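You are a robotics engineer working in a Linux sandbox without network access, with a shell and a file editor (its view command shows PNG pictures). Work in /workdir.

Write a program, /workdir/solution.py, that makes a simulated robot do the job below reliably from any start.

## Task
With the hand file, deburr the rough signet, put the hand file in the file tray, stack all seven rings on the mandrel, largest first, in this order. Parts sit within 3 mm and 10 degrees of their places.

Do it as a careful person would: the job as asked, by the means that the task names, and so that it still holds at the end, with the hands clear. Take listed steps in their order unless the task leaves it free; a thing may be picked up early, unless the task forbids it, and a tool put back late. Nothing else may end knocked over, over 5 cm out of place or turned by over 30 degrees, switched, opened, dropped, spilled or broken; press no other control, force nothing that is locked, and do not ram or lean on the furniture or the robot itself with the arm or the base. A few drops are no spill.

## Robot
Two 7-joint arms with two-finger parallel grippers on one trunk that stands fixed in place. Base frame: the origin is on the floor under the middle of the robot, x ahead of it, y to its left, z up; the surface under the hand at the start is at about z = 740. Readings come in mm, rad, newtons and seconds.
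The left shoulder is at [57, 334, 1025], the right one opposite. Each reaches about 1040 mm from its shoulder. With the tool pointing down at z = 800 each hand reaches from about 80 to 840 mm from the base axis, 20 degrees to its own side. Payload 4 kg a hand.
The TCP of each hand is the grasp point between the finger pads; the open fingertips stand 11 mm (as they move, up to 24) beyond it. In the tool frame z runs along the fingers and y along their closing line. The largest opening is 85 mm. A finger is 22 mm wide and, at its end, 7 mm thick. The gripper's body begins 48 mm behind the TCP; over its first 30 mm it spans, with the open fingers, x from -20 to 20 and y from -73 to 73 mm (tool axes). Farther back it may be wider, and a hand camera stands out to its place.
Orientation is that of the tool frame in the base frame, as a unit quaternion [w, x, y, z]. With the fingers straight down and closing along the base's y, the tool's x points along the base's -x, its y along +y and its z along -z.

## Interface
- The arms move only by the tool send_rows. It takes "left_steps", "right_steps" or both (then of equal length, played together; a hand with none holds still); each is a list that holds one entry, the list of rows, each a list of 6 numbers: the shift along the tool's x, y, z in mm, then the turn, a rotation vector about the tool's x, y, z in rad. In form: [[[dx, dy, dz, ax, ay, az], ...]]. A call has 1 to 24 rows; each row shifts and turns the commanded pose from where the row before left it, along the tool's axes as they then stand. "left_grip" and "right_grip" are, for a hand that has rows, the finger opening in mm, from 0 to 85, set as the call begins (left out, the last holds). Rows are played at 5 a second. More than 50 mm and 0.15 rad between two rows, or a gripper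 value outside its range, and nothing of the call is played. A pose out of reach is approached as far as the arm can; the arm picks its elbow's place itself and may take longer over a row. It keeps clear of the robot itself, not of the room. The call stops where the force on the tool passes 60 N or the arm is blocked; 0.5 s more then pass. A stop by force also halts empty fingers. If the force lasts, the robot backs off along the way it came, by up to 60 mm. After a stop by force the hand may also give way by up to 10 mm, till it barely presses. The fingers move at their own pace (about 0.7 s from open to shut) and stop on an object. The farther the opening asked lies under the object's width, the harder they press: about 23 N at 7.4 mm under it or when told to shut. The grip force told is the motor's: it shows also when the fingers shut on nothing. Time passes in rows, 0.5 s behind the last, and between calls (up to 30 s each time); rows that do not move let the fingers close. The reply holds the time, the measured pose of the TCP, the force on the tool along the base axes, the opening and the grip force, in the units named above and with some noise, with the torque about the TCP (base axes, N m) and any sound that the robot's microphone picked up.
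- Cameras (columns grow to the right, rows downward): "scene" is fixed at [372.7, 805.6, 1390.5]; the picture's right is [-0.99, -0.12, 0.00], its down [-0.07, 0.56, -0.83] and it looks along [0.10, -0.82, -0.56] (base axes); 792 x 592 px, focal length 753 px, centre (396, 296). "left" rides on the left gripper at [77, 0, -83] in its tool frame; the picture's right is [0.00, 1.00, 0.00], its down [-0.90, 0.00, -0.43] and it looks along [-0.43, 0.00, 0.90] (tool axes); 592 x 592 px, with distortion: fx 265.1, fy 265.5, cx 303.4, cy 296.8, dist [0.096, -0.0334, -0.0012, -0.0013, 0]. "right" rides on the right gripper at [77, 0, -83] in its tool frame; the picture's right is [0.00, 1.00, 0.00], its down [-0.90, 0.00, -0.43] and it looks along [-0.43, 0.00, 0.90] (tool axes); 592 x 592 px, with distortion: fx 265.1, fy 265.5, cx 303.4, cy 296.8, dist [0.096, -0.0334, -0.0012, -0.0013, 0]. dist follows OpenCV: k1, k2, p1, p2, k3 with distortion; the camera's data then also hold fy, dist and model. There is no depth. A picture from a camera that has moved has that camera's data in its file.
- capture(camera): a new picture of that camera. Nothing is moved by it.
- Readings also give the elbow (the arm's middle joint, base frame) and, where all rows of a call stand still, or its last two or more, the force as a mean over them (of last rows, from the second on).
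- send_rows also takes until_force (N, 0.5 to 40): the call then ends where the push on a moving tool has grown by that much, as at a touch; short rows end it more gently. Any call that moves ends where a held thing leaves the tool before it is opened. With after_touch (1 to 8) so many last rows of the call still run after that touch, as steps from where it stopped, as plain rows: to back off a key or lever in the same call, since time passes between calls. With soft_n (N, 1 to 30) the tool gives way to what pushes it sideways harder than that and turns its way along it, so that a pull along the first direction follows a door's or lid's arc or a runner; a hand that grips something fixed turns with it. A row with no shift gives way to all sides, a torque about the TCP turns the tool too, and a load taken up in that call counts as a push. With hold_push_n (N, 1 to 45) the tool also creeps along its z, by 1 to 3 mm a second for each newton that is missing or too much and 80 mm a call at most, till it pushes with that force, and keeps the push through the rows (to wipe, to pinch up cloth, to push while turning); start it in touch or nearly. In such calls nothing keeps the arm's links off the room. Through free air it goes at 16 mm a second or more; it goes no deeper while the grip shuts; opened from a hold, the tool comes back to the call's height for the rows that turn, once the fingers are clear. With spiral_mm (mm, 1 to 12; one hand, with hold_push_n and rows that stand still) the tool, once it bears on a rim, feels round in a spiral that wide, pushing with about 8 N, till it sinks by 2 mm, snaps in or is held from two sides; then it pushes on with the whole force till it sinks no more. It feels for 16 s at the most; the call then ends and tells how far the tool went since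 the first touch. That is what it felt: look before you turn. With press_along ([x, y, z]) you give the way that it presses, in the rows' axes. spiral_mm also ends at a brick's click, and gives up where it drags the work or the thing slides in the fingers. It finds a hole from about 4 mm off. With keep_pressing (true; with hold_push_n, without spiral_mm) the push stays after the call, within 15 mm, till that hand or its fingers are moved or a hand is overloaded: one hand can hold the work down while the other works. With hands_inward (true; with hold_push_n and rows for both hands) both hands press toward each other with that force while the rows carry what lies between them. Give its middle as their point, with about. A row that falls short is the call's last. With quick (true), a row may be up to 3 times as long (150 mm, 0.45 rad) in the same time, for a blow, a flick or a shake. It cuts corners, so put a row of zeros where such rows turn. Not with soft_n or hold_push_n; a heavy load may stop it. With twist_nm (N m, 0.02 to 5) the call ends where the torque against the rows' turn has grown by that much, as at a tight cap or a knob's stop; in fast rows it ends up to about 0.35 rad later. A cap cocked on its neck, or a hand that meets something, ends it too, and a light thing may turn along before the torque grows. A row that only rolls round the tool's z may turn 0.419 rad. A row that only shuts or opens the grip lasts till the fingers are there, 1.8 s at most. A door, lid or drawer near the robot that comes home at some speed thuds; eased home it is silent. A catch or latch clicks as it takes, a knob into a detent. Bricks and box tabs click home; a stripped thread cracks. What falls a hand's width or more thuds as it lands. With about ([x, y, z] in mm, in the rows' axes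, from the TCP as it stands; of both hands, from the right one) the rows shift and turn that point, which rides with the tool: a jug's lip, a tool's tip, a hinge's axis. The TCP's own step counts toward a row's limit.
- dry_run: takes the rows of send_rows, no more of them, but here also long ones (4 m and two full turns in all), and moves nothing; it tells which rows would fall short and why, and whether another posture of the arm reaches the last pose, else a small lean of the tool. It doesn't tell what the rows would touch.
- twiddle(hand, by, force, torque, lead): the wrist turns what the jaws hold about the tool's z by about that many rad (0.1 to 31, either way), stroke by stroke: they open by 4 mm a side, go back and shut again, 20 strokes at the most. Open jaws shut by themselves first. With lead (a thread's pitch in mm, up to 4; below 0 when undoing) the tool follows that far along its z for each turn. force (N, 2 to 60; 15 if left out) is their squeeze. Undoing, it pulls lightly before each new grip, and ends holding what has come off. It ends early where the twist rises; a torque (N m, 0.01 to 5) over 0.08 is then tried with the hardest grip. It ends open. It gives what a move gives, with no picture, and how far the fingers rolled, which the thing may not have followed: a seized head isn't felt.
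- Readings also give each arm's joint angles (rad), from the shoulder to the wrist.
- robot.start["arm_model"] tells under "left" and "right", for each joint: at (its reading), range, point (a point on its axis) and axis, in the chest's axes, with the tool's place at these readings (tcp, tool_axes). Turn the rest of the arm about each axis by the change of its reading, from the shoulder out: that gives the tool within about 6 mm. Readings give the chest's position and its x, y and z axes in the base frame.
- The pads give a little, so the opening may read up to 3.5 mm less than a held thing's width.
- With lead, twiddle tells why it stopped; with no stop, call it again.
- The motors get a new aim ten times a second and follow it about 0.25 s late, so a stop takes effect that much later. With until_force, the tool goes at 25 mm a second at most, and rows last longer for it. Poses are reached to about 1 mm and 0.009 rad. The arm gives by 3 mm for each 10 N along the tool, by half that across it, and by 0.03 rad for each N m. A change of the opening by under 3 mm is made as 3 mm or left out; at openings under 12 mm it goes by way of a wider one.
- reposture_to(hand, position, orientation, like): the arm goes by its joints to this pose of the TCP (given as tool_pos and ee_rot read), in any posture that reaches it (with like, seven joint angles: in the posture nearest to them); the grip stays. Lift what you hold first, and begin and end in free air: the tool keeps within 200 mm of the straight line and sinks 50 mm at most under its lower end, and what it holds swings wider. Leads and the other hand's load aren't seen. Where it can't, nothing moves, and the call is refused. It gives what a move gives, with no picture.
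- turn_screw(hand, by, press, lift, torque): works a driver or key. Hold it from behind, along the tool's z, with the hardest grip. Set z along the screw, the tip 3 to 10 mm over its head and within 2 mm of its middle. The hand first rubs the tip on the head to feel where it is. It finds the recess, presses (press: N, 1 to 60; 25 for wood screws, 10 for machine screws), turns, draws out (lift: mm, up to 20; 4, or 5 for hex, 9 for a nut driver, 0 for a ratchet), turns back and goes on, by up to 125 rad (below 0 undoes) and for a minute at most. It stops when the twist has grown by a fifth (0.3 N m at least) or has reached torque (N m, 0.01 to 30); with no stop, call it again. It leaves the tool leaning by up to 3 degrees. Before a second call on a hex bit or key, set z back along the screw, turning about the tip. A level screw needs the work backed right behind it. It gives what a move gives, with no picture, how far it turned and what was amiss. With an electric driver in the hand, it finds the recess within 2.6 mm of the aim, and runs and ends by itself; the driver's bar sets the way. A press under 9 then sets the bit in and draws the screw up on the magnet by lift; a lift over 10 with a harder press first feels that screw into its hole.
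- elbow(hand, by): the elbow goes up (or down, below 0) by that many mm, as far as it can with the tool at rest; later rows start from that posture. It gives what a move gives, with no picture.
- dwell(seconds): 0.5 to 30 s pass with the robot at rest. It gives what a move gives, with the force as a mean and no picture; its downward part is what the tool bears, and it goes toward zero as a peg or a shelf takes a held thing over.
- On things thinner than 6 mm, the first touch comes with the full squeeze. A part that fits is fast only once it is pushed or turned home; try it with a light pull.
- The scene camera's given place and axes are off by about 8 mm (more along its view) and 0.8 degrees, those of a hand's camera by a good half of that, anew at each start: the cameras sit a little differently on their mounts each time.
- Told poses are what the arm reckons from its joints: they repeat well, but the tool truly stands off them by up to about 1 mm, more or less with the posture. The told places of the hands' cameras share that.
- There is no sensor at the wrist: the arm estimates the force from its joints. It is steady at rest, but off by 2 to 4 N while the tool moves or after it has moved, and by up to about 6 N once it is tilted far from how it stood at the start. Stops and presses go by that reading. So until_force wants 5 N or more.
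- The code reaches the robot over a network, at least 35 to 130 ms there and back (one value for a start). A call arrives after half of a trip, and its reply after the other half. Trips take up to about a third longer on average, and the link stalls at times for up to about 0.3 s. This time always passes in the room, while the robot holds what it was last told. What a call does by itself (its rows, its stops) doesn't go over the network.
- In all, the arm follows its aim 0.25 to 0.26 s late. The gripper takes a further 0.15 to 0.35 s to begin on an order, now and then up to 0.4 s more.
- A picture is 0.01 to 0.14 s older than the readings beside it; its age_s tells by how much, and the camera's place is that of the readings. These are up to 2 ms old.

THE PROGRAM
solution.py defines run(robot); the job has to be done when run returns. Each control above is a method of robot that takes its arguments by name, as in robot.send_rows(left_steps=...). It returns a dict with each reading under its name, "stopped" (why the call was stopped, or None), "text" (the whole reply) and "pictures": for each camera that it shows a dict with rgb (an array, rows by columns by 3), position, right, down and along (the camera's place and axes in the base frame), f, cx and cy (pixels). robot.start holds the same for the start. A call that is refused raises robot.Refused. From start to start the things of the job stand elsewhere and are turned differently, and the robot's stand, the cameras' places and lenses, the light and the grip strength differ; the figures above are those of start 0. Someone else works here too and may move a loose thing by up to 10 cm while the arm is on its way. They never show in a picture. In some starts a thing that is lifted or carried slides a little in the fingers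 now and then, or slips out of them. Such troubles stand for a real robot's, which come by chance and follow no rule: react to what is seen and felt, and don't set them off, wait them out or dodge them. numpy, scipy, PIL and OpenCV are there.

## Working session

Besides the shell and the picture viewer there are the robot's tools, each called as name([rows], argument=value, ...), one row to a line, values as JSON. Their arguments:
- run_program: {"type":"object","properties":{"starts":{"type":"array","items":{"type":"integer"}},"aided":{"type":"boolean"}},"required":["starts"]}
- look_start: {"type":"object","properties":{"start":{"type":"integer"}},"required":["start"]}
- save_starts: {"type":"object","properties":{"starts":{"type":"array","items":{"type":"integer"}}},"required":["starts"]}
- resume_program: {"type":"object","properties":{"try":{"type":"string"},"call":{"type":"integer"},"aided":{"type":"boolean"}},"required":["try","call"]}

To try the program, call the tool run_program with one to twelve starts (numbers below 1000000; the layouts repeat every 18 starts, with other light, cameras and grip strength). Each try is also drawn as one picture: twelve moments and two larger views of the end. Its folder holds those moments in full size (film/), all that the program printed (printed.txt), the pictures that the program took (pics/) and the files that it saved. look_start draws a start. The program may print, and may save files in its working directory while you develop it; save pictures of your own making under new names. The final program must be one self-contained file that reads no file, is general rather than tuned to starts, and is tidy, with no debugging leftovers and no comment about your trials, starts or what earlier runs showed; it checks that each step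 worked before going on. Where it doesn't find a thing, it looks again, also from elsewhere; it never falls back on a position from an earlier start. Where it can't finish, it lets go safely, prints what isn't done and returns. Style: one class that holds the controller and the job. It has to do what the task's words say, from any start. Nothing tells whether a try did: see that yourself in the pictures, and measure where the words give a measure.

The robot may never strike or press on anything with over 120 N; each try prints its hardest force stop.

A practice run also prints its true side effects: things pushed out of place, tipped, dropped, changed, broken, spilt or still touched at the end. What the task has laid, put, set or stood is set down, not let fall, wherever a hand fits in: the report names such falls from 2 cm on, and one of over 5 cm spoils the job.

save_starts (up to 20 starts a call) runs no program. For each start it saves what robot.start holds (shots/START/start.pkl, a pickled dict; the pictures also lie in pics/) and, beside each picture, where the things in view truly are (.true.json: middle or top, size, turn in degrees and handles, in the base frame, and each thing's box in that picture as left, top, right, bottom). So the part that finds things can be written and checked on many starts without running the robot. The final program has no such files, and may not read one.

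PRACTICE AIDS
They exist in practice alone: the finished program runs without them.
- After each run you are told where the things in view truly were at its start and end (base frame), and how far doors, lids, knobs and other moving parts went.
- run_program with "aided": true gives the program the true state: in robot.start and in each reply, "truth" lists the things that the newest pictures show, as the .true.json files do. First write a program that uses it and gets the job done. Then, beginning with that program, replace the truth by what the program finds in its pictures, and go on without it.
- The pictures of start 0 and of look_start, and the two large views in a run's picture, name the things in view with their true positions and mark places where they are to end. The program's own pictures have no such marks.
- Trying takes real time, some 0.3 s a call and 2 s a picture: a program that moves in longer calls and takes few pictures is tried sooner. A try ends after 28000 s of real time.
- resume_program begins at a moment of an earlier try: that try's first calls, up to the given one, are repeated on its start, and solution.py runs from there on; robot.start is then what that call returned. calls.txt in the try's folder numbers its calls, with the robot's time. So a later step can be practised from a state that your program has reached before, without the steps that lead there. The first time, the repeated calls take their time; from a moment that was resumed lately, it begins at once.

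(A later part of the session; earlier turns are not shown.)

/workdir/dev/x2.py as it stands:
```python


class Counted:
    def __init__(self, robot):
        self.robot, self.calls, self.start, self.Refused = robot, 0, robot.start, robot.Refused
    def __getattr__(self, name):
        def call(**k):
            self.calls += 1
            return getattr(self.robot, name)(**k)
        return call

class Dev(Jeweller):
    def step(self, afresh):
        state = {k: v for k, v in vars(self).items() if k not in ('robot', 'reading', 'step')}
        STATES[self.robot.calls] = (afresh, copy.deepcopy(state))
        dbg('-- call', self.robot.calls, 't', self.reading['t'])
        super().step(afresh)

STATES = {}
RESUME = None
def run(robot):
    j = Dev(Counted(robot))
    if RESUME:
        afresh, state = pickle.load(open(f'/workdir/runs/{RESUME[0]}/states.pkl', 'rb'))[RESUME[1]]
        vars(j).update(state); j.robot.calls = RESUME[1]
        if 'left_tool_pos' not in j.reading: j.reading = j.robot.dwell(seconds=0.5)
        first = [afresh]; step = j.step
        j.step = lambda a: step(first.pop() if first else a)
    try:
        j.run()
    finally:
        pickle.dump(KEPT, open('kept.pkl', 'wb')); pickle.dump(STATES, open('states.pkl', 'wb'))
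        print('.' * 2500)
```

View /tmp/a.png

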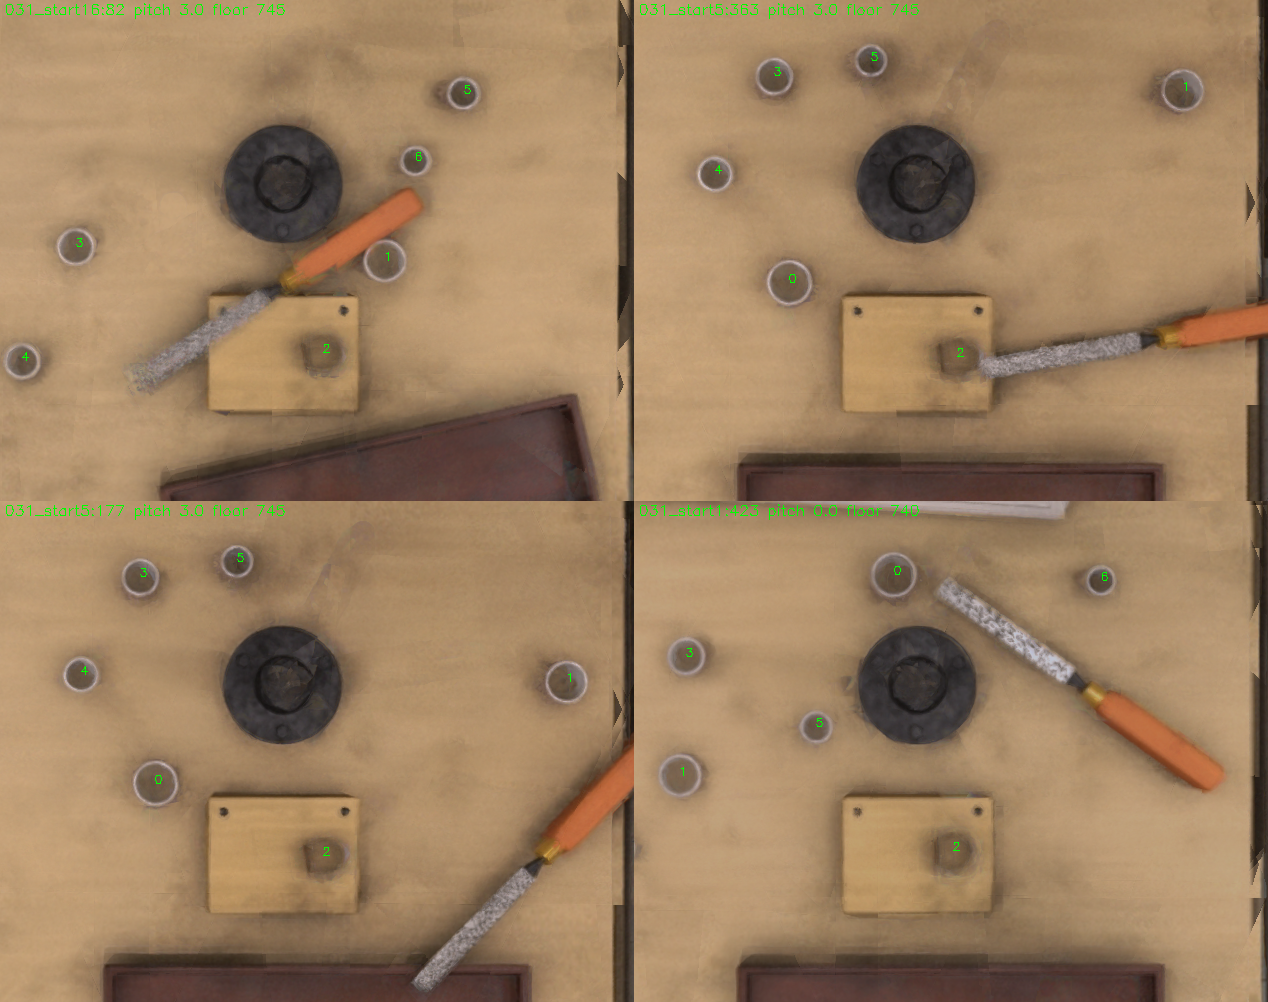

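```bash
cd /workdir && wc -l dev/p1_geo.py dev/p2_vis.py dev/p3_ctl.py dev/x2.py && cat dev/p3_ctl.py | sed -n 1,420p
```

```text
  183 dev/p1_geo.py
  387 dev/p2_vis.py
  799 dev/p3_ctl.py
   33 dev/x2.py
 1402 total

class Jeweller:
    """The two-armed controller and the job."""

    CLEAR_HEIGHT = 925.0
    RING_LEAN, HOLD_LEAN = 33.0, 55.0
    PLAY = 9.0
    FILE_PRESSURE, STROKE, FILE_CLEAR, MOST_BOUTS = 4.5, (20.0, 50.0), 122.0, 12
    PARK = np.array([380.0, 450.0, 1080.0, -120.0, 0.0])
    PARK_POSTURE = (-0.8, 0.2, -0.6, 1.65, 0.1, 1.4, 2.3)
    SURVEY = ((370, 240, 1020, -180, 0), (560, 240, 1020, -180, 0), (560, 40, 1000, -180, 0),
              (370, 40, 1000, -180, 0), (450, 150, 1100, -90, 0), (450, -20, 1040, -90, 33),
              (600, 130, 1040, -90, 33), (690, 200, 1020, 0, 0), (690, 0, 1020, 0, 0))

    def __init__(self, robot):
        self.robot = robot
        self.reading = robot.start
        self.mount = {hand: np.zeros(6) for hand in SIDE}
        self.wood = {hand: np.zeros(3) for hand in SIDE}
        self.offset = {hand: np.zeros(3) for hand in SIDE}
        self.mandrel = self.block = self.tray = self.file = self.card = None
        self.rings, self.others = {}, []
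        self.load = {hand: None for hand in SIDE}
        self.skews = {hand: [] for hand in SIDE}
        self.bouts, self.bouts_wanted, self.stowed, self.stacked = 0, 5, False, 0

    # ------------------------------------------------------------ moving

    def frame(self, hand):
        w, x, y, z = self.reading[hand + "_ee_rot"]
        return self.reading[hand + "_tool_pos"] + self.offset[hand], Rotation.from_quat([x, y, z, w]).as_matrix()

    def pose(self, hand):
        place, axes = self.frame(hand)
        heading = np.degrees(np.arctan2(axes[0, 1], -axes[1, 1]))
        return np.r_[place, wrapped(heading, -40.0 * SIDE[hand]), np.degrees(np.arctan2(axes[2, 0], -axes[2, 2]))]

    def width(self, hand):
        return self.reading[hand + "_grip_width"]

    def force(self, hand):
        return np.array(self.reading[hand + "_contact_force"], float)

    def rows(self, hand, poses, step=45.0, turn=8.0):
        """Rows that lead from where the hand is through these poses."""
        (place, axes), last, rows = self.frame(hand), self.pose(hand), []
        for pose in poses:
            change = pose - last
            count = int(max(np.linalg.norm(change[:3]) / step, np.linalg.norm(change[3:]) / turn) + 0.999) or 1
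            for k in range(1, count + 1):
                now = last + change * k / count
                new_axes = tool_axes(*now[3:])
                row = np.r_[axes.T @ (now[:3] - place), Rotation.from_matrix(axes.T @ new_axes).as_rotvec()]
                rows.append(row.tolist())
                place, axes = now[:3], new_axes
            last = pose
        return rows

    def send(self, hand, rows, grip=None, **options):
        """Plays rows; returns why they were stopped, or None."""
        if grip is not None:
            options[hand + "_grip"] = float(grip)
        for first in range(0, len(rows), 24):
            self.reading = self.robot.send_rows(**{hand + "_steps": [rows[first:first + 24]]}, **options)
            if self.reading["stopped"]:
                break
        return self.reading["stopped"]

    def missed(self, hand, pose, by=3.0):
        error = self.pose(hand) - pose
        return np.linalg.norm(error[:3]) > by or np.abs(wrapped(error[3:])).max() > by

    def move(self, hand, *poses, grip=None):
        """Straight moves through free air."""
        for path in (poses, poses[-1:]):
            stop = self.send(hand, self.rows(hand, path) + [STILL], grip)
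            if stop:
                raise Setback(f"the {hand} hand was stopped: {stop}")
            if not self.missed(hand, poses[-1]):
                return
        raise Setback(f"the {hand} hand fell short of its aim")

    def feel(self, hand, pose, step, force=6.0):
        """A slow straight move that ends at a touch; returns whether there was one."""
        stop = self.send(hand, self.rows(hand, [pose], step), until_force=force)
        if stop and "left the tool" in stop:
            raise Setback(f"the {hand} hand lost what it held")
        return bool(stop)

    def grip(self, hand, opening):
        self.send(hand, [STILL], opening)
        return self.width(hand)

    def rise(self, hand, z=CLEAR_HEIGHT):
        pose = self.pose(hand)
        if pose[2] < z - 5:
            self.move(hand, np.r_[pose[:2], z, pose[3:]])

    def travel(self, hand, pose, grip=None):
        """Goes up, across over everything, and down to a pose."""
        self.rise(hand)
        start, above = self.pose(hand), np.r_[pose[:2], max(pose[2], self.CLEAR_HEIGHT), pose[3:]]
        stops = [above]
        if self.card is not None and min(self.card_gap(self.places(hand, start + (above - start) * t))
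                                         for t in np.linspace(0.1, 0.9, 9)) < 30:
            near = min(start[0], above[0], self.mandrel.middle[0] - 100)
            stops = [np.r_[near, start[1:]], np.r_[near, above[1:]], above]
        for stop in stops:
            self.move(hand, stop, grip=grip)
        if pose[2] < above[2]:
            self.move(hand, pose)

    def carry(self, hand, pose):
        """Takes a load to a pose, just high enough to clear what lies on the way."""
        start = self.pose(hand)
        count = int(max(np.linalg.norm(pose[:2] - start[:2]) / 30, np.abs(pose[3:] - start[3:]).max() / 7)) + 2
        path, heights = np.linspace(start, pose, count), []
        for stop in path:
            places = self.places(hand, stop)
            tops = [thing.top + 18 - places[footprint_distance(thing, places[:, :2]) < 22, 2].min(initial=np.inf)
                    for thing in self.obstacles()]
            heights.append(stop[2] + max(*tops, TABLE + 32 - places[:, 2].min()))
        path[:, 2] = maximum_filter1d(heights, 3)
        if min(self.card_gap(self.places(hand, stop)) for stop in path[1:-1].tolist() or [pose]) < 15:
            return self.travel(hand, pose)
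        stops = [np.r_[start[:2], max(start[2], path[0, 2]), start[3:]]]
        for last, stop in zip(path, path[1:]):
            if stop[2] > last[2] + 25:
                stops.append(np.r_[last[:2], stop[2], last[3:]])
            stops.append(stop)
        self.move(hand, *stops, pose)

    def park(self, hand):
        pose = self.PARK * [1, SIDE[hand], 1, SIDE[hand], 1]
        if self.missed(hand, pose, 10.0):
            self.travel(hand, pose)

    def straighten(self, hand):
        """Parks a hand with its arm in the posture that has room for all of the job's turns."""
        self.park(hand)
        if np.abs(np.array(self.reading[hand + "_joint angles"]) - self.PARK_POSTURE).max() > 1.2:
            self.reading = self.robot.reposture_to(hand=hand, position=self.reading[hand + "_tool_pos"],
                                                   orientation=self.reading[hand + "_ee_rot"],
                                                   like=list(self.PARK_POSTURE))

    # ------------------------------------------------------------ seeing

    def look(self, hand):
        view = make_view(self.robot.capture(camera=hand)["pictures"][hand], self.offset[hand])
        remount(view, self.mount[hand])
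        view.wood = self.wood[hand]
        return view

    def tour(self, hand):
        """Pictures of the whole table from one hand."""
        self.park(OTHER[hand])
        views, side = [], SIDE[hand]
        for x, y, z, heading, lean in self.SURVEY:
            self.travel(hand, pose_with(CAMERA, np.array([x, side * y, z]), side * heading, lean), grip=85)
            views.append(self.look(hand))
        return views

    def survey(self):
        """Looks at the table with both hands and finds everything anew."""
        views = {hand: self.tour(hand) for hand in SIDE}
        if self.mandrel is None:
            self.learn_cameras(views)
        self.stowed = False
        self.map_table(views["left"] + views["right"])

    def learn_cameras(self, views):
        """Finds each camera's mounting error and colour cast, and brings the arms to agree on the mandrel."""
        points, middles = grid(AREA_MIDDLE, AREA_HALF, 1.0), {}
        for hand, own in views.items():
            self.mount[hand], agreeing = calibrate(own)
            if agreeing < 150:
                raise Setback(f"the {hand} camera's pictures do not agree with each other")
            self.wood[hand] = self.wood[hand] + np.nanmedian(mosaic(own, at_height(grid([560, 40], 130, 4), TABLE)),
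                                                             axis=(0, 1))
            for view in own:
                view.wood = self.wood[hand]
            mandrel = find_mandrel(own, mosaic(own, at_height(points, BASE_TOP)), points)
            if mandrel is None:
                raise Setback("the mandrel was not found")
            middles[hand] = mandrel.middle
            dbg('cal', hand, self.mount[hand], agreeing, mandrel.middle, self.wood[hand])
        if np.linalg.norm(middles["left"] - middles["right"]) > 8:
            raise Setback("the hands' cameras disagree about the mandrel")
        self.mandrel = solid((middles["left"] + middles["right"]) / 2, BASE_TOP, radius=BASE_RADIUS)
        for hand, own in views.items():
            self.offset[hand] = np.append(self.mandrel.middle - middles[hand], 0.0)
            for view in own:
                view.told_place = view.told_place + self.offset[hand]
                remount(view, self.mount[hand])

    def map_table(self, views):
        points = grid(AREA_MIDDLE, AREA_HALF, 1.0)
        colour = mosaic(views, at_height(points, BASE_TOP))
        self.block = self.block or find_block(views, self.mandrel)
        if self.block is None:
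            raise Setback("the bench block was not found")
        self.card = find_card(colour, points, self.mandrel)
        self.tray = find_tray(views, colour, points)
        self.file = find_file(views, colour, points, self.floor_at)
        self.others = find_others(colour, points, [t for t in (self.mandrel, self.tray, self.file) if t], self.card)
        self.map_rings(views)
        dbg('map', self.block.middle - self.mandrel.middle, self.card, self.tray and np.r_[self.tray.middle, self.tray.yaw], self.file and np.r_[self.file.middle, self.file.yaw], [o.middle for o in self.others])

    def map_rings(self, views):
        """Finds the rings that are not yet stacked, one of each size."""
        points, sizes = grid(AREA_MIDDLE, AREA_HALF, 0.7), range(self.stacked, len(RIM_RADII))
        fits = [fit_rims(views, place, floor, sizes, 2.0)
                for place, floor in ring_candidates(views, points, self.floor_at(points), 0.7)
                if footprint_distance(self.mandrel, place) > -15]
        scores = np.array([[ring.score for ring in row] for row in fits]).reshape(len(fits), len(sizes))
        chosen = [fits[i][j] for i, j in zip(*linear_sum_assignment(np.maximum(scores, 0.0) ** 2, maximize=True))]
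        self.rings = {ring.size: ring for ring in chosen if ring.score > 0.45}
        dbg('rings', *[f'{k}:{r.score:.2f}@{r.middle[0]:.0f},{r.middle[1]:.0f}' for k, r in sorted(self.rings.items())])

    def floor_at(self, points):
        floor = np.full(points.shape[:-1], TABLE)
        for thing, top in ((self.block, BLOCK_TOP), (self.tray, TRAY_FLOOR)):
            if thing:
                floor = np.where(footprint_distance(thing, points) <= 0, top, floor)
        return floor

    # ------------------------------------------------------------ planning

    def obstacles(self):
        shaft = [solid(self.mandrel.middle, top, radius=radius)
                 for top, radius in ((FIRST_SEAT, 17.0), (FIRST_SEAT + 45, 14.0), (MANDREL_TIP, 11.5))]
        things = [self.mandrel, *shaft, self.block, self.file, *self.rings.values(), *self.others]
        if self.tray:
            for across, sign in itertools.product(np.eye(2), (-1, 1)):
                middle = self.tray.middle + turned(sign * across * (TRAY_HALF - 3), self.tray.yaw)
                things.append(solid(middle, TRAY_TOP, np.where(across, 3.0, TRAY_HALF), self.tray.yaw))
        return [thing for thing in things if thing]

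    def places(self, hand, pose):
        """Points of a hand and of what it holds, were it at this pose."""
        places = hand_places(pose, self.width(hand))
        if self.load[hand] is not None:
            places = np.vstack([places, pose[:3] + self.load[hand].outline @ tool_axes(*pose[3:]).T])
        return places

    def card_gap(self, places):
        x, y, z = places.T
        ahead = self.card[0] + self.card[1] * y + CARD_SLANT * (np.minimum(z, CARD_TOP) - TABLE) - x
        return np.hypot(np.maximum(ahead, 0.0) / np.hypot(1.0, CARD_SLANT), np.maximum(z - CARD_TOP, 0.0)).min()

    def clearance(self, places, ignore=()):
        """The least distance from these points to anything on the table."""
        gaps = [np.hypot(np.maximum(footprint_distance(thing, places[:, :2]), 0.0),
                         np.maximum(places[:, 2] - thing.top, 0.0)).min()
                for thing in self.obstacles() if not any(thing is other for other in ignore)]
        return min(gaps + [max(self.card_gap(places) - 8.0, 0.0)])

    def crowding(self, places, thing, floor=TABLE):
        """How badly these points are hemmed in by all but this thing and its floor; infinite where they touch."""
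        gap = self.clearance(places, [thing, self.block] if floor == BLOCK_TOP else [thing])
        return (4.0 / gap) ** 2 if gap > 1.5 else np.inf

    @staticmethod
    def strain(hand, *poses):
        """How awkward the worst of these poses is for an arm; infinite where one is out of reach."""
        worst = 0.0
        for pose in poses:
            wrist = pose[:3] + tool_axes(*pose[3:]) @ WRIST - SHOULDER * [1, SIDE[hand], 1]
            distance = np.linalg.norm(wrist)
            roll = SIDE[hand] * (pose[3] - np.degrees(np.arctan2(wrist[1], wrist[0])))
            if not 290 < distance < 715 or abs(roll) > 155 or wrist[0] < 170:
                return np.inf
            worst = max(worst, ((distance - 500) / 190) ** 4 + ((roll + 60) / 100) ** 2)
        return worst

    def effort(self, hand, pose):
        """The strain of coming down to a pose from the height at which the hands travel."""
        return self.strain(hand, pose, np.r_[pose[:2], self.CLEAR_HEIGHT, pose[3:]])

    @staticmethod
    def own_heading(hand, heading):
        return wrapped(heading, -40.0 * SIDE[hand])

    @staticmethod
    def cheapest(plans):
        plan = min(plans, key=lambda plan: plan[0], default=None)
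        return plan[1:] if plan and np.isfinite(plan[0]) else None

    def ring_grasps(self, ring, leans):
        """Ways to take a ring, as (cost, hand, pose)."""
        headings = ring.yaw + np.arange(0.0, 360.0, 90.0 if ring.size == SIGNET else 10.0)
        for heading, lean in itertools.product(headings, leans):
            places = hand_places(grasp_pose(ring.middle, ring.floor, heading, lean), ring_width(ring.size) + self.PLAY)
            crowding = self.crowding(places, ring, ring.floor)
            for hand in SIDE:
                pose = grasp_pose(ring.middle, ring.floor, self.own_heading(hand, heading), lean)
                cost = crowding + self.effort(hand, pose)
                if np.isfinite(cost):
                    yield cost, hand, pose

    def free_spots(self):
        """Places on the table or the block with room for a ring, the roomiest first."""
        spots = [self.block.middle, *grid(self.block.middle + [20, 150], [40, 60], 20.0).reshape(-1, 2)]
        rooms = []
        for spot in spots:
            floor = float(self.floor_at(spot))
            room = self.clearance(np.append(spot, floor)[None], [self.block] if floor == BLOCK_TOP else [])
            if room > 32 and floor != TRAY_FLOOR:
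                rooms.append((min(room, 60.0), spot, floor))
        return [(spot, floor) for _, spot, floor in sorted(rooms, key=lambda entry: -entry[0])]

    # ------------------------------------------------------------ taking and setting down

    def close_on(self, hand, pose, width):
        """Goes down the last bit to a grasp, shuts the fingers and checks what they hold by its width."""
        self.move(hand, shifted(pose, z=18.0))
        if self.feel(hand, pose, 3.0):
            if self.pose(hand)[2] > pose[2] + 2.5:
                raise Setback("the fingers met something on their way down")
            self.move(hand, shifted(self.pose(hand), z=1.0))
        got = self.grip(hand, 0)
        dbg(' grip', got, got - width, self.reading[hand + '_grip_force'], self.pose(hand) - pose)
        if not -2.5 < got - width < 1.5:
            raise Setback(f"the fingers shut at {got:.1f} mm instead of {width:.1f} mm")

    def check_hold(self, hand):
        if abs(self.width(hand) - self.load[hand].width) > 2.5:
            raise Setback(f"the {hand} hand's load no longer sits in the fingers as it did")

    def let_go(self, hand):
        self.grip(hand, self.load[hand].width + self.PLAY)
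        self.load[hand] = None

    def set_down(self, hand, pose):
        """Carries the load to over a pose, lowers it until it rests, lets go and lifts the hand clear."""
        self.carry(hand, shifted(pose, z=16.0))
        touch = self.feel(hand, shifted(pose, z=5.0), 3.0) or self.feel(hand, shifted(pose, z=-9.0), 1.2)
        dbg(' set', touch, self.pose(hand) - pose, self.force(hand), self.width(hand))
        if not touch:
            raise Setback(f"what the {hand} hand holds found no rest")
        self.let_go(hand)
        self.move(hand, shifted(self.pose(hand), z=40.0))

    # ------------------------------------------------------------ rings

    def pick_ring(self, ring, hand, pose):
        """Looks at a ring from close by and takes it; returns it as seen there."""
        self.travel(hand, shifted(pose, z=40.0), grip=ring_width(ring.size) + self.PLAY)
        view = self.look(hand)
        fits = fit_rims([view], ring.middle, ring.floor, range(self.stacked, len(RIM_RADII)), 5.0)
        seen = fits[ring.size - self.stacked]
        dbg(' seen', np.array([f.score for f in fits]), seen.middle - ring.middle, seen.yaw - ring.yaw, self.reading[hand + '_joint angles'])
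        keep('pick', view=view, ring=ring, seen=seen, pose=self.pose(hand))
        turn = wrapped(seen.yaw - ring.yaw)
        if seen.score < max(0.35, max(fit.score for fit in fits) - 0.1) or abs(turn) > 15:
            raise Setback("a ring is no longer as it was seen")
        pose, width = grasp_pose(seen.middle, ring.floor, pose[3] + turn, pose[4]), ring_width(ring.size)
        self.close_on(hand, pose, width)
        pose = self.pose(hand)
        point = in_tool(pose, np.append(seen.middle, ring.floor)) * [1, 0, 1]
        seen.middle = (pose[:3] + tool_axes(*pose[3:]) @ point)[:2]
        self.load[hand] = SimpleNamespace(size=ring.size, width=width, origin=pose, point=point, outline=point[None],
                                          turn=seen.yaw - pose[3], lean=pose[4])
        del self.rings[ring.size]
        return seen

    def put_ring(self, hand, middle, floor, heading):
        load = self.load[hand]
        self.set_down(hand, pose_with(load.point, np.append(middle, floor), heading, load.lean))
        self.rings[load.size] = ring_at(load.size, middle, floor, wrapped(heading + load.turn) * (load.size == SIGNET))

    def move_ring(self, ring, spots, yaw=None):
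        """Moves a ring to the first of these spots that can be done, if possible turning it to a yaw."""
        grasps = list(self.ring_grasps(ring, (0.0, 12.0, 22.0, self.RING_LEAN)))
        for middle, floor in spots:
            plans = []
            for (cost, hand, pose), turn in itertools.product(grasps, (0, -60, 60, -120, 120)):
                heading = self.own_heading(hand, pose[3] + turn + (0.0 if yaw is None else yaw - ring.yaw))
                there = grasp_pose(middle, floor, heading, pose[4])
                cost += self.effort(hand, there) + (100.0 if turn and yaw is not None else 0.0)
                if np.isfinite(cost):
                    cost += self.crowding(hand_places(there, ring_width(ring.size) + self.PLAY), ring, floor)
                plans.append((cost, hand, pose, heading))
            plan = self.cheapest(plans)
            if plan:
                hand, pose, heading = plan
                dbg('move', ring.size, hand, pose, 'to', middle, heading)
                self.park(OTHER[hand])
                self.pick_ring(ring, hand, pose)
                return self.put_ring(hand, middle, floor, heading)
        raise Setback("there is no way to move a ring")

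    def seat_pose(self, size, heading):
        return grasp_pose(self.mandrel.middle, seat_height(size), heading, self.RING_LEAN)

    def stacking_plan(self, ring):
        plans = []
        for cost, hand, pose in self.ring_grasps(ring, [self.RING_LEAN]):
            if ring.size == SIGNET:
                headings = [self.own_heading(hand, pose[3] + SIGNET_SEAT_YAW - ring.yaw)]
            else:
                headings = SIDE[hand] * np.arange(-120.0, 1.0, 15.0)
            for heading in headings:
                seat = self.seat_pose(ring.size, heading)
                if self.card_gap(hand_places(seat, 40.0)) > 15:
                    plans.append((cost + self.effort(hand, seat), hand, pose, heading))
        return self.cheapest(plans)

    def stack_ring(self):
        """Puts the next ring on its seat, first moving it to where it can be taken for that."""
        size = self.stacked
        if size not in self.rings:
            return self.feel_for_ring(size)
        ring = self.rings[size]
        plan = self.stacking_plan(ring)
        if plan is None:
            spots = [(ring.middle, ring.floor)] * (ring.floor == BLOCK_TOP) + self.free_spots()
            return self.move_ring(ring, spots, SIGNET_SEAT_YAW if size == SIGNET else None)
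        hand, pose, heading = plan
        dbg('stack', size, hand, pose, heading)
```

```bash
cd /workdir && cat dev/p3_ctl.py | sed -n 420,900p
```

```text
        dbg('stack', size, hand, pose, heading)
        self.park(OTHER[hand])
        self.pick_ring(ring, hand, pose)
        self.thread(hand, heading)

    def thread(self, hand, heading):
        """Brings the held ring over the mandrel, checks the aim and seats it."""
        load = self.load[hand]
        hover = pose_with(load.point, np.append(self.mandrel.middle, MANDREL_TIP + 10), heading, load.lean)
        self.carry(hand, hover)
        self.check_hold(hand)
        view, base = self.look(hand), solid(self.mandrel.middle, BASE_TOP)
        share = fit_edges([view], base, circle_outline(BASE_RADIUS), darkness)
        if share > 0.3 and np.linalg.norm(base.middle - self.mandrel.middle) < 3:
            hover = shifted(hover, base.middle - self.mandrel.middle)
        place, axes = self.frame(hand)
        centre = place + axes @ load.point
        middle, score = fit_held_ring(view, load.size, centre[:2], centre[2] + RING_HEIGHT, heading + load.turn)
        keep('hand', view=view, centre=centre, size=load.size, heading=heading, mandrel=self.mandrel, pose=self.pose(hand))
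        dbg(' inhand', self.width(hand), score, turned(middle - centre[:2], -heading), 'base', share, base.middle - self.mandrel.middle, self.reading[hand + '_joint angles'])
        if score > 0.3:
            ahead, aside = turned(middle - centre[:2], -heading)
            self.skews[hand].append(aside)
            hover = shifted(hover, -turned([ahead, np.median(self.skews[hand])], heading))
        self.move(hand, shifted(hover, z=-5.0))
        self.seat(hand, hover[2] - MANDREL_TIP - 10 + seat_height(load.size))

    def seat(self, hand, z):
        """Slides the held ring down the shaft until the hand is at this height, and lets go. At a touch on
        the way the hand gives way sideways, and goes on from there."""
        for _ in range(6):
            pose = self.pose(hand)
            touch = pose[2] > z + 6 and self.feel(hand, np.r_[pose[:2], z + 5, pose[3:]], 4.0, 8.0)
            touch = touch or self.feel(hand, np.r_[pose[:2], z - 6, pose[3:]], 1.2, 7.0)
            above = self.pose(hand)[2] - z
            dbg(' seat', touch, above, (self.pose(hand) - pose)[:2], self.force(hand), self.width(hand))
            if above < 2.5:
                break
        if not touch or above > 8 or self.width(hand) < self.load[hand].width - 2.5:
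            raise Setback("a ring did not come to rest on its seat")
        self.let_go(hand)
        self.move(hand, np.r_[pose[:2], MANDREL_TIP + 50, pose[3:]])
        if above < 2.5:
            self.stacked += 1

    def feel_for_ring(self, size):
        """Feels along the mandrel for a ring that is not on the table, and seats it if it is there."""
        plan = self.cheapest([(self.effort(hand, pose), hand, pose) for hand in SIDE
                              for pose in [self.seat_pose(size, -90.0 if size == SIGNET else -70.0 * SIDE[hand])]])
        (hand, pose), width = plan, ring_width(size)
        self.park(OTHER[hand])
        self.travel(hand, np.r_[pose[:2], MANDREL_TIP + 50, pose[3:]], grip=width + self.PLAY)
        for lift in (RING_HEIGHT + 1, 0.0):
            if not self.feel(hand, shifted(pose, z=lift), 4.0) and self.grip(hand, 0) > width - 1.5:
                point = in_tool(pose, np.append(self.mandrel.middle, seat_height(size)))
                self.load[hand] = SimpleNamespace(size=size, width=width, origin=None, outline=point[None])
                self.move(hand, shifted(self.pose(hand), z=3.0))
                return self.seat(hand, pose[2])
            dbg(' felt', lift, self.width(hand), width)
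            self.grip(hand, width + self.PLAY)
        raise Setback(f"ring {size + 1} was not found")

    # ------------------------------------------------------------ the file

    def file_grasps(self, file, hands):
        """Ways to take the file by its handle or by the root of its blade, as (cost, hand, pose, hold)."""
        for along, (back, lean) in itertools.product((-42.0, -33.0, -52.0, -65.0, -80.0, 3.0, 18.0),
                                                     ((0, 25.0), (0, 12.0), (0, 0.0), (180, 0.0), (180, 20.0))):
            width = 2 * (FILE_HALF[1] if along < 0 else BLADE_HALF_WIDTH)
            level, middle = grasp_pose(np.array([along, 0.0]), -FILE_HALF[1], back, lean, 9.0), np.zeros(3)
            hold = SimpleNamespace(along=along, back=back, lean=lean, width=width, point=in_tool(level, middle),
                                   outline=in_tool(level, file_places(middle, 0.0)))
            for hand in hands:
                pose = self.file_pose(hand, hold, file.centre, file.yaw, file.pitch)
                cost = self.effort(hand, pose) + ((along + 42) / 15) ** 2
                if np.isfinite(cost):
                    cost += self.crowding(hand_places(pose, width + self.PLAY), self.file)
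                if np.isfinite(cost):
                    yield cost, hand, pose, hold

    def file_pose(self, hand, hold, middle, yaw, pitch=0.0):
        """The pose that has the held file's middle at a place."""
        lean = hold.lean + (-pitch if hold.back else pitch)
        return pose_with(hold.point, middle, self.own_heading(hand, yaw + hold.back), lean)

    def pick_file(self, hand, pose, hold):
        """Looks at the file from close by and takes it."""
        self.park(OTHER[hand])
        self.travel(hand, shifted(pose, z=70.0), grip=85)
        view = self.look(hand)
        seen, share = fit_file([view], self.file)
        keep('file', view=view, file=self.file, seen=seen)
        dbg(' file', share, turned(seen.middle - self.file.middle, -seen.yaw), seen.yaw - self.file.yaw, self.reading[hand + '_joint angles'])
        along, aside = turned(seen.middle - self.file.middle, -seen.yaw)
        if share < 0.35 or np.hypot(along, aside) > 9:
            raise Setback("the file is no longer as it was seen")
        middle = seen.centre - np.append(along * toward(seen.yaw), 0.0)
        hold.origin = pose = self.file_pose(hand, hold, middle, seen.yaw, seen.pitch)
        self.move(hand, shifted(pose, z=40.0), grip=hold.width + self.PLAY)
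        self.close_on(hand, pose, hold.width)
        self.load[hand], self.file = hold, None

    def tray_poses(self, hand, hold):
        for yaw in (self.tray.yaw, self.tray.yaw + 180):
            pose = self.file_pose(hand, hold, np.append(self.tray.middle, TRAY_FLOOR + FILE_HALF[1]), yaw)
            yield self.effort(hand, pose) + self.crowding(hand_places(pose, hold.width + self.PLAY), self.file), pose

    def lay_file(self):
        """Lays the file in its tray, first taking it if no hand holds it."""
        hand = next((hand for hand in SIDE if self.load[hand] is not None), None)
        if hand is None:
            if self.file is None:
                raise Setback("the file was not found")
            plan = self.cheapest([(cost + min(entry[0] for entry in self.tray_poses(hand, hold)), hand, pose, hold)
                                  for cost, hand, pose, hold in self.file_grasps(self.file, SIDE)])
            if plan is None:
                raise Setback("there is no way to take the file")
            hand = plan[0]
            self.pick_file(*plan)
        plan = self.cheapest(list(self.tray_poses(hand, self.load[hand])))
        if plan is None:
            raise Setback("there is no way to lay the file in its tray")
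        dbg('stow', hand, plan[0])
        self.set_down(hand, plan[0])

    def look_into_tray(self):
        """Finds the tray and the file anew from straight above."""
        above = np.append(self.tray.middle, 1030.0)
        hand, pose = min(((hand, pose_with(CAMERA, above, self.own_heading(hand, self.tray.yaw + turn), 22.0))
                          for hand in SIDE for turn in (0, 180)),
                         key=lambda way: self.effort(*way) + np.linalg.norm(self.pose(way[0]) - way[1]) / 100)
        self.park(OTHER[hand])
        self.travel(hand, pose, grip=85)
        views, points = [self.look(hand)], grid(self.tray.middle, 200.0, 1.0)
        colour = mosaic(views, at_height(points, BASE_TOP))
        keep('stow', views=views, tray=self.tray)
        self.tray = find_tray(views, colour, points)
        self.file = find_file(views, colour, points, self.floor_at)
        dbg(' stowed', self.file and self.tray and (turned(self.file.middle - self.tray.middle, -self.file.yaw), wrapped(self.file.yaw - self.tray.yaw)))

    def file_lies_in_tray(self, within):
        return bool(self.file and self.tray and np.linalg.norm(self.file.middle - self.tray.middle) < within
                    and abs(wrapped(2 * (self.file.yaw - self.tray.yaw))) < 8)

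    def stow_file(self):
        """Lays the file in its tray, again and again until a look from above finds it in the middle."""
        for attempt in range(5):
            if self.tray is None:
                raise Setback("the tray was not found")
            if attempt or not self.file_lies_in_tray(5.0):
                self.lay_file()
            self.look_into_tray()
            self.stowed = self.file_lies_in_tray(1.8)
            if self.stowed:
                return
        raise Setback("the file does not come to lie in the middle of its tray")

    # ------------------------------------------------------------ deburring

    @staticmethod
    def file_on_burr(signet, contact):
        """Middle, yaw and pitch of the file with its butt on the table and this point of its blade on the burr."""
        burr = np.append(signet.middle - RIM_RADII[SIGNET] * toward(signet.yaw), signet.top + 1.0)
        pitch = np.degrees(np.arcsin((burr[2] - TABLE - FILE_HALF[1]) / (FILE_HALF[0] + contact)))
        return burr - contact * tool_axes(signet.yaw, pitch)[:, 0], signet.yaw, pitch

    def holding_pose(self, signet):
        return grasp_pose(signet.middle, signet.floor, self.own_heading("left", signet.yaw + 180), self.HOLD_LEAN)

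    def filing_pose(self, hold, signet, contact):
        return self.file_pose("right", hold, *self.file_on_burr(signet, contact))

    def filing_cost(self, signet, ignore):
        """How well the signet can be filed where it stands: room for both hands, and a free lane for the file."""
        holder = self.holding_pose(signet)
        lane = np.vstack([file_places(*self.file_on_burr(signet, contact)) for contact in self.STROKE])
        if signet.floor != BLOCK_TOP or footprint_distance(solid(self.block.middle, 0, BLOCK_HALF - 13), signet.middle) > 0:
            return np.inf
        if self.clearance(lane, [*ignore, self.file]) < 1.5 or abs(wrapped(signet.yaw - 90)) > 45:
            return np.inf
        sides = np.vstack([lane + np.append(aside * toward(signet.yaw + 90), 0.0) for aside in (-9, 0, 9)])
        gaps = [self.clearance(places, [*ignore, self.file, self.block])
                for places in (sides, hand_places(holder, ring_width(SIGNET) + self.PLAY))]
        if min(gaps) < 4:
            return np.inf
        return (12 / min(gaps)) ** 2 + self.effort("left", holder) + (wrapped(signet.yaw - 90) / 30) ** 2

    def filing_spot(self, ignore):
        spots = [ring_at(SIGNET, self.block.middle + [x, 22 - BLOCK_HALF[1]], BLOCK_TOP, yaw)
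                 for x in (-18, -9, 0, 9, 18) for yaw in range(54, 127, 9)]
        return self.cheapest([(self.filing_cost(spot, ignore) + ((spot.middle[0] - self.block.middle[0]) / 30) ** 2, spot)
                              for spot in spots])

    def prepare_signet(self):
        """One move toward having the signet on the block with a free lane for the file."""
        signet = self.rings[SIGNET]
        plan = self.filing_spot([signet])
        if plan:
            return self.move_ring(signet, [(plan[0].middle, BLOCK_TOP)], plan[0].yaw)
        plan = self.filing_spot(list(self.rings.values()))
        if plan is None:
            raise Setback("there is no room for filing")
        lane = solid(plan[0].middle - 60 * toward(plan[0].yaw), TABLE, (100, 0), plan[0].yaw)
        ring = min((ring for ring in self.rings.values() if ring is not signet),
                   key=lambda ring: footprint_distance(lane, ring.middle))
        self.move_ring(ring, [spot for spot in self.free_spots() if spot[1] == TABLE])

    def filing_plan(self, signet, file):
        holder, plans = hand_places(self.holding_pose(signet), ring_width(SIGNET) + self.PLAY), []
        for cost, hand, pose, hold in self.file_grasps(file, ["right"]):
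            if not -60 < hold.along < 0:
                continue
            poses = [self.filing_pose(hold, signet, contact) for contact in self.STROKE]
            places = np.vstack([hand_places(pose, hold.width + self.PLAY) for pose in poses])
            apart = np.linalg.norm(places[:, None] - holder, axis=-1).min()
            if apart > 35:
                cost += self.crowding(places, self.file) + max(self.effort(hand, pose) for pose in poses)
                plans.append((cost, hand, pose, hold))
        return self.cheapest(plans)

    def shift_file(self, signet):
        """Lays the file down nearby, where the right hand can take it for filing."""
        file, grasps = self.file, list(self.file_grasps(self.file, SIDE))
        spots = [lying_file(handle - HANDLE_MIDDLE * toward(yaw), TABLE, yaw)
                 for handle in grid(self.mandrel.middle + [-40, 30], [100, 200], 25.0).reshape(-1, 2)
                 for yaw in file.yaw + np.arange(0.0, 360.0, 30.0)]
        spots.sort(key=lambda spot: np.linalg.norm(spot.middle - file.middle) + abs(wrapped(spot.yaw - file.yaw)))
        for spot in spots:
            if self.clearance(at_height(file_places(spot.centre, spot.yaw)[:, :2], TABLE)) < 18:
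                continue
            plans = []
            for cost, hand, pose, hold in grasps:
                there = self.file_pose(hand, hold, spot.centre, spot.yaw)
                cost += self.effort(hand, there) + self.crowding(hand_places(there, hold.width + self.PLAY), file)
                plans.append((cost, hand, pose, hold, there))
            plan = self.cheapest(plans)
            if plan and self.filing_plan(signet, spot):
                hand, pose, hold, there = plan
                self.pick_file(hand, pose, hold)
                self.set_down(hand, there)
                self.file = spot
                return
        raise Setback("there is no way to take the file")

    def deburr(self):
        if self.file is None:
            raise Setback("the file was not found")
        signet = self.rings.get(SIGNET)
        if signet is None or self.file.pitch or footprint_distance(self.file, signet.middle) < signet.radius:
            self.shift_file(ring_at(SIGNET, self.block.middle, BLOCK_TOP, 90.0))
            raise Setback("the signet was not found, or the file lay on something")
        if not np.isfinite(self.filing_cost(signet, [signet])):
            return self.prepare_signet()
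        plan = self.filing_plan(signet, self.file)
        if plan is None:
            return self.shift_file(signet)
        dbg('filing', plan[1], plan[2].along, plan[2].back, plan[2].lean)
        self.pick_file(*plan)
        self.carry("right", shifted(self.filing_pose(plan[2], signet, self.FILE_CLEAR), z=25.0))
        self.file_signet(self.pick_ring(signet, "left", self.holding_pose(signet)))

    def file_signet(self, signet):
        """Files the signet that the left hand holds on the block until its rim shows no burr, and as long again."""
        while True:
            view = self.look("left")
            middle, score = fit_held_ring(view, SIGNET, signet.middle, signet.top, signet.yaw)
            keep('burr', view=view, signet=signet, bout=self.bouts)
            if score < 0.4:
                raise Setback("the signet no longer sits in the fingers as it did")
            dbg(' burr', self.bouts, score, middle - signet.middle)
            signet.middle = middle
            dbg('  mark', burr_mark(view, signet))
            if burr_mark(view, signet) > 0.2:
                self.bouts_wanted = max(self.bouts_wanted, 2 * self.bouts + 3)
            if self.filed():
                break
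            self.file_bout(signet)
        self.let_go("left")
        self.rings[SIGNET] = signet
        self.park("left")

    def filed(self):
        return self.bouts >= min(self.bouts_wanted, self.MOST_BOUTS)

    def file_bout(self, signet):
        """Lays the file on the burr, strokes it to and fro under a light push, and takes it off again."""
        hold, (near, far) = self.load["right"], self.STROKE
        begin, middle, end, clear = (self.filing_pose(hold, signet, contact)
                                     for contact in (far, (near + far) / 2, near, self.FILE_CLEAR))
        self.move("right", shifted(clear, z=15.0))
        if any(self.feel("right", shifted(begin, z=z), 5.0, 9.0) for z in (15.0, 4.0)):
            raise Setback("the file met something on its way to the burr")
        share = (FILE_HALF[0] + hold.along) / (FILE_HALF[0] + (near + far) / 2)
        push = float(np.clip(self.force("right")[2] + self.FILE_PRESSURE / share, 1.0, 20.0))
        dbg(' bout', push, self.force('right'))
        self.press([STILL] * 5, push)
        dbg('  pressed', self.pose('right') - begin, self.force('right'))
        if abs(self.pose("right")[2] - begin[2]) > 4:
            raise Setback("the file does not lie on the burr")
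        for stroke in range(6):
            sink = self.pose("right")[2] - begin[2]
            rows = self.rows("right", [shifted(pose, z=sink) for pose in (middle, end, middle, begin)])
            self.press([STILL, *rows, STILL], push)
            dbg('  stroked', self.pose('right') - begin, self.force('right'), self.width('right'), self.width('left'))
            if stroke == 5 or hand_places(self.pose("right"), hold.width)[:, 2].min() < TABLE + 3:
                self.regrip_file(begin)
        self.bouts += 1
        self.move("right", shifted(self.pose("right"), z=15.0), shifted(clear, z=15.0))

    def press(self, rows, push):
        """Plays rows with the right hand bearing straight down."""
        stop = self.send("right", rows, hold_push_n=push, press_along=(self.frame("right")[1].T @ -UP).tolist())
        if stop:
            raise Setback(f"the filing was stopped: {stop}")
        self.check_hold("left")

    def regrip_file(self, pose):
        """Strokes work the handle up between the pads: this takes it at the height of this pose again."""
        self.send("right", self.rows("right", [shifted(self.pose("right"), z=1.0)]))
        self.grip("right", self.load["right"].width + self.PLAY)
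        dbg('  opened', self.pose('right') - pose, self.force('right'))
        self.send("right", self.rows("right", [np.r_[self.pose("right")[:2], pose[2:]]]) + [STILL])
        self.grip("right", 0)
        dbg('  regrip', self.width("right"), self.pose('right') - pose, self.force('right'))
        self.check_hold("right")

    # ------------------------------------------------------------ the job

    def free_hand(self, hand):
        """Puts what a hand holds back where it came from, and lifts the hand."""
        load, pose = self.load[hand], self.pose(hand)
        if load is not None and load.origin is not None and self.width(hand) > 5:
            try:
                if np.linalg.norm(pose[:3] - load.origin[:3]) > 6:
                    self.set_down(hand, load.origin)
            except Setback:
                self.send(hand, self.rows(hand, [shifted(self.pose(hand), z=-150.0)], 4.0), until_force=6.0)
        self.load[hand] = None
        if self.width(hand) < 30:
            self.grip(hand, 34.0 if self.width(hand) < 5 else self.width(hand) + self.PLAY)
        self.rise(hand)

    def undone(self):
        return [text for text, done in (("the signet is not deburred", self.filed()),
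                                        ("the file is not in its tray", self.stowed),
                                        (f"{self.stacked} of 7 rings are stacked", self.stacked == 7)) if not done]

    def step(self, afresh):
        """Does the next piece of the job, if need be after a fresh look at everything."""
        if afresh:
            for hand in SIDE:
                self.free_hand(hand)
                self.straighten(hand)
            self.survey()
        elif not self.filed():
            self.deburr()
        elif not self.stowed:
            self.stow_file()
        else:
            self.stack_ring()
            self.stowed = self.stacked < len(RIM_RADII)

    def run(self):
        afresh, setbacks = True, 0
        for _ in range(60):
            if not self.undone() or setbacks > 6:
                break
            try:
                self.step(afresh)
                afresh = False
            except (Setback, self.robot.Refused) as setback:
                print(f"Setback: {setback}.")
                afresh, setbacks = True, setbacks + 1
        for hand in SIDE:
            self.free_hand(hand)
            self.park(hand)
        if self.mandrel:
            self.travel("right", pose_with(CAMERA, np.append(self.mandrel.middle - 190 * toward(45), 1035.0), 45.0, 33.0), grip=85)
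            keep('end', view=self.look('right'), mandrel=self.mandrel)
        print("Not done: " + "; ".join(self.undone()) + "." if self.undone() else "The job is done.")
```

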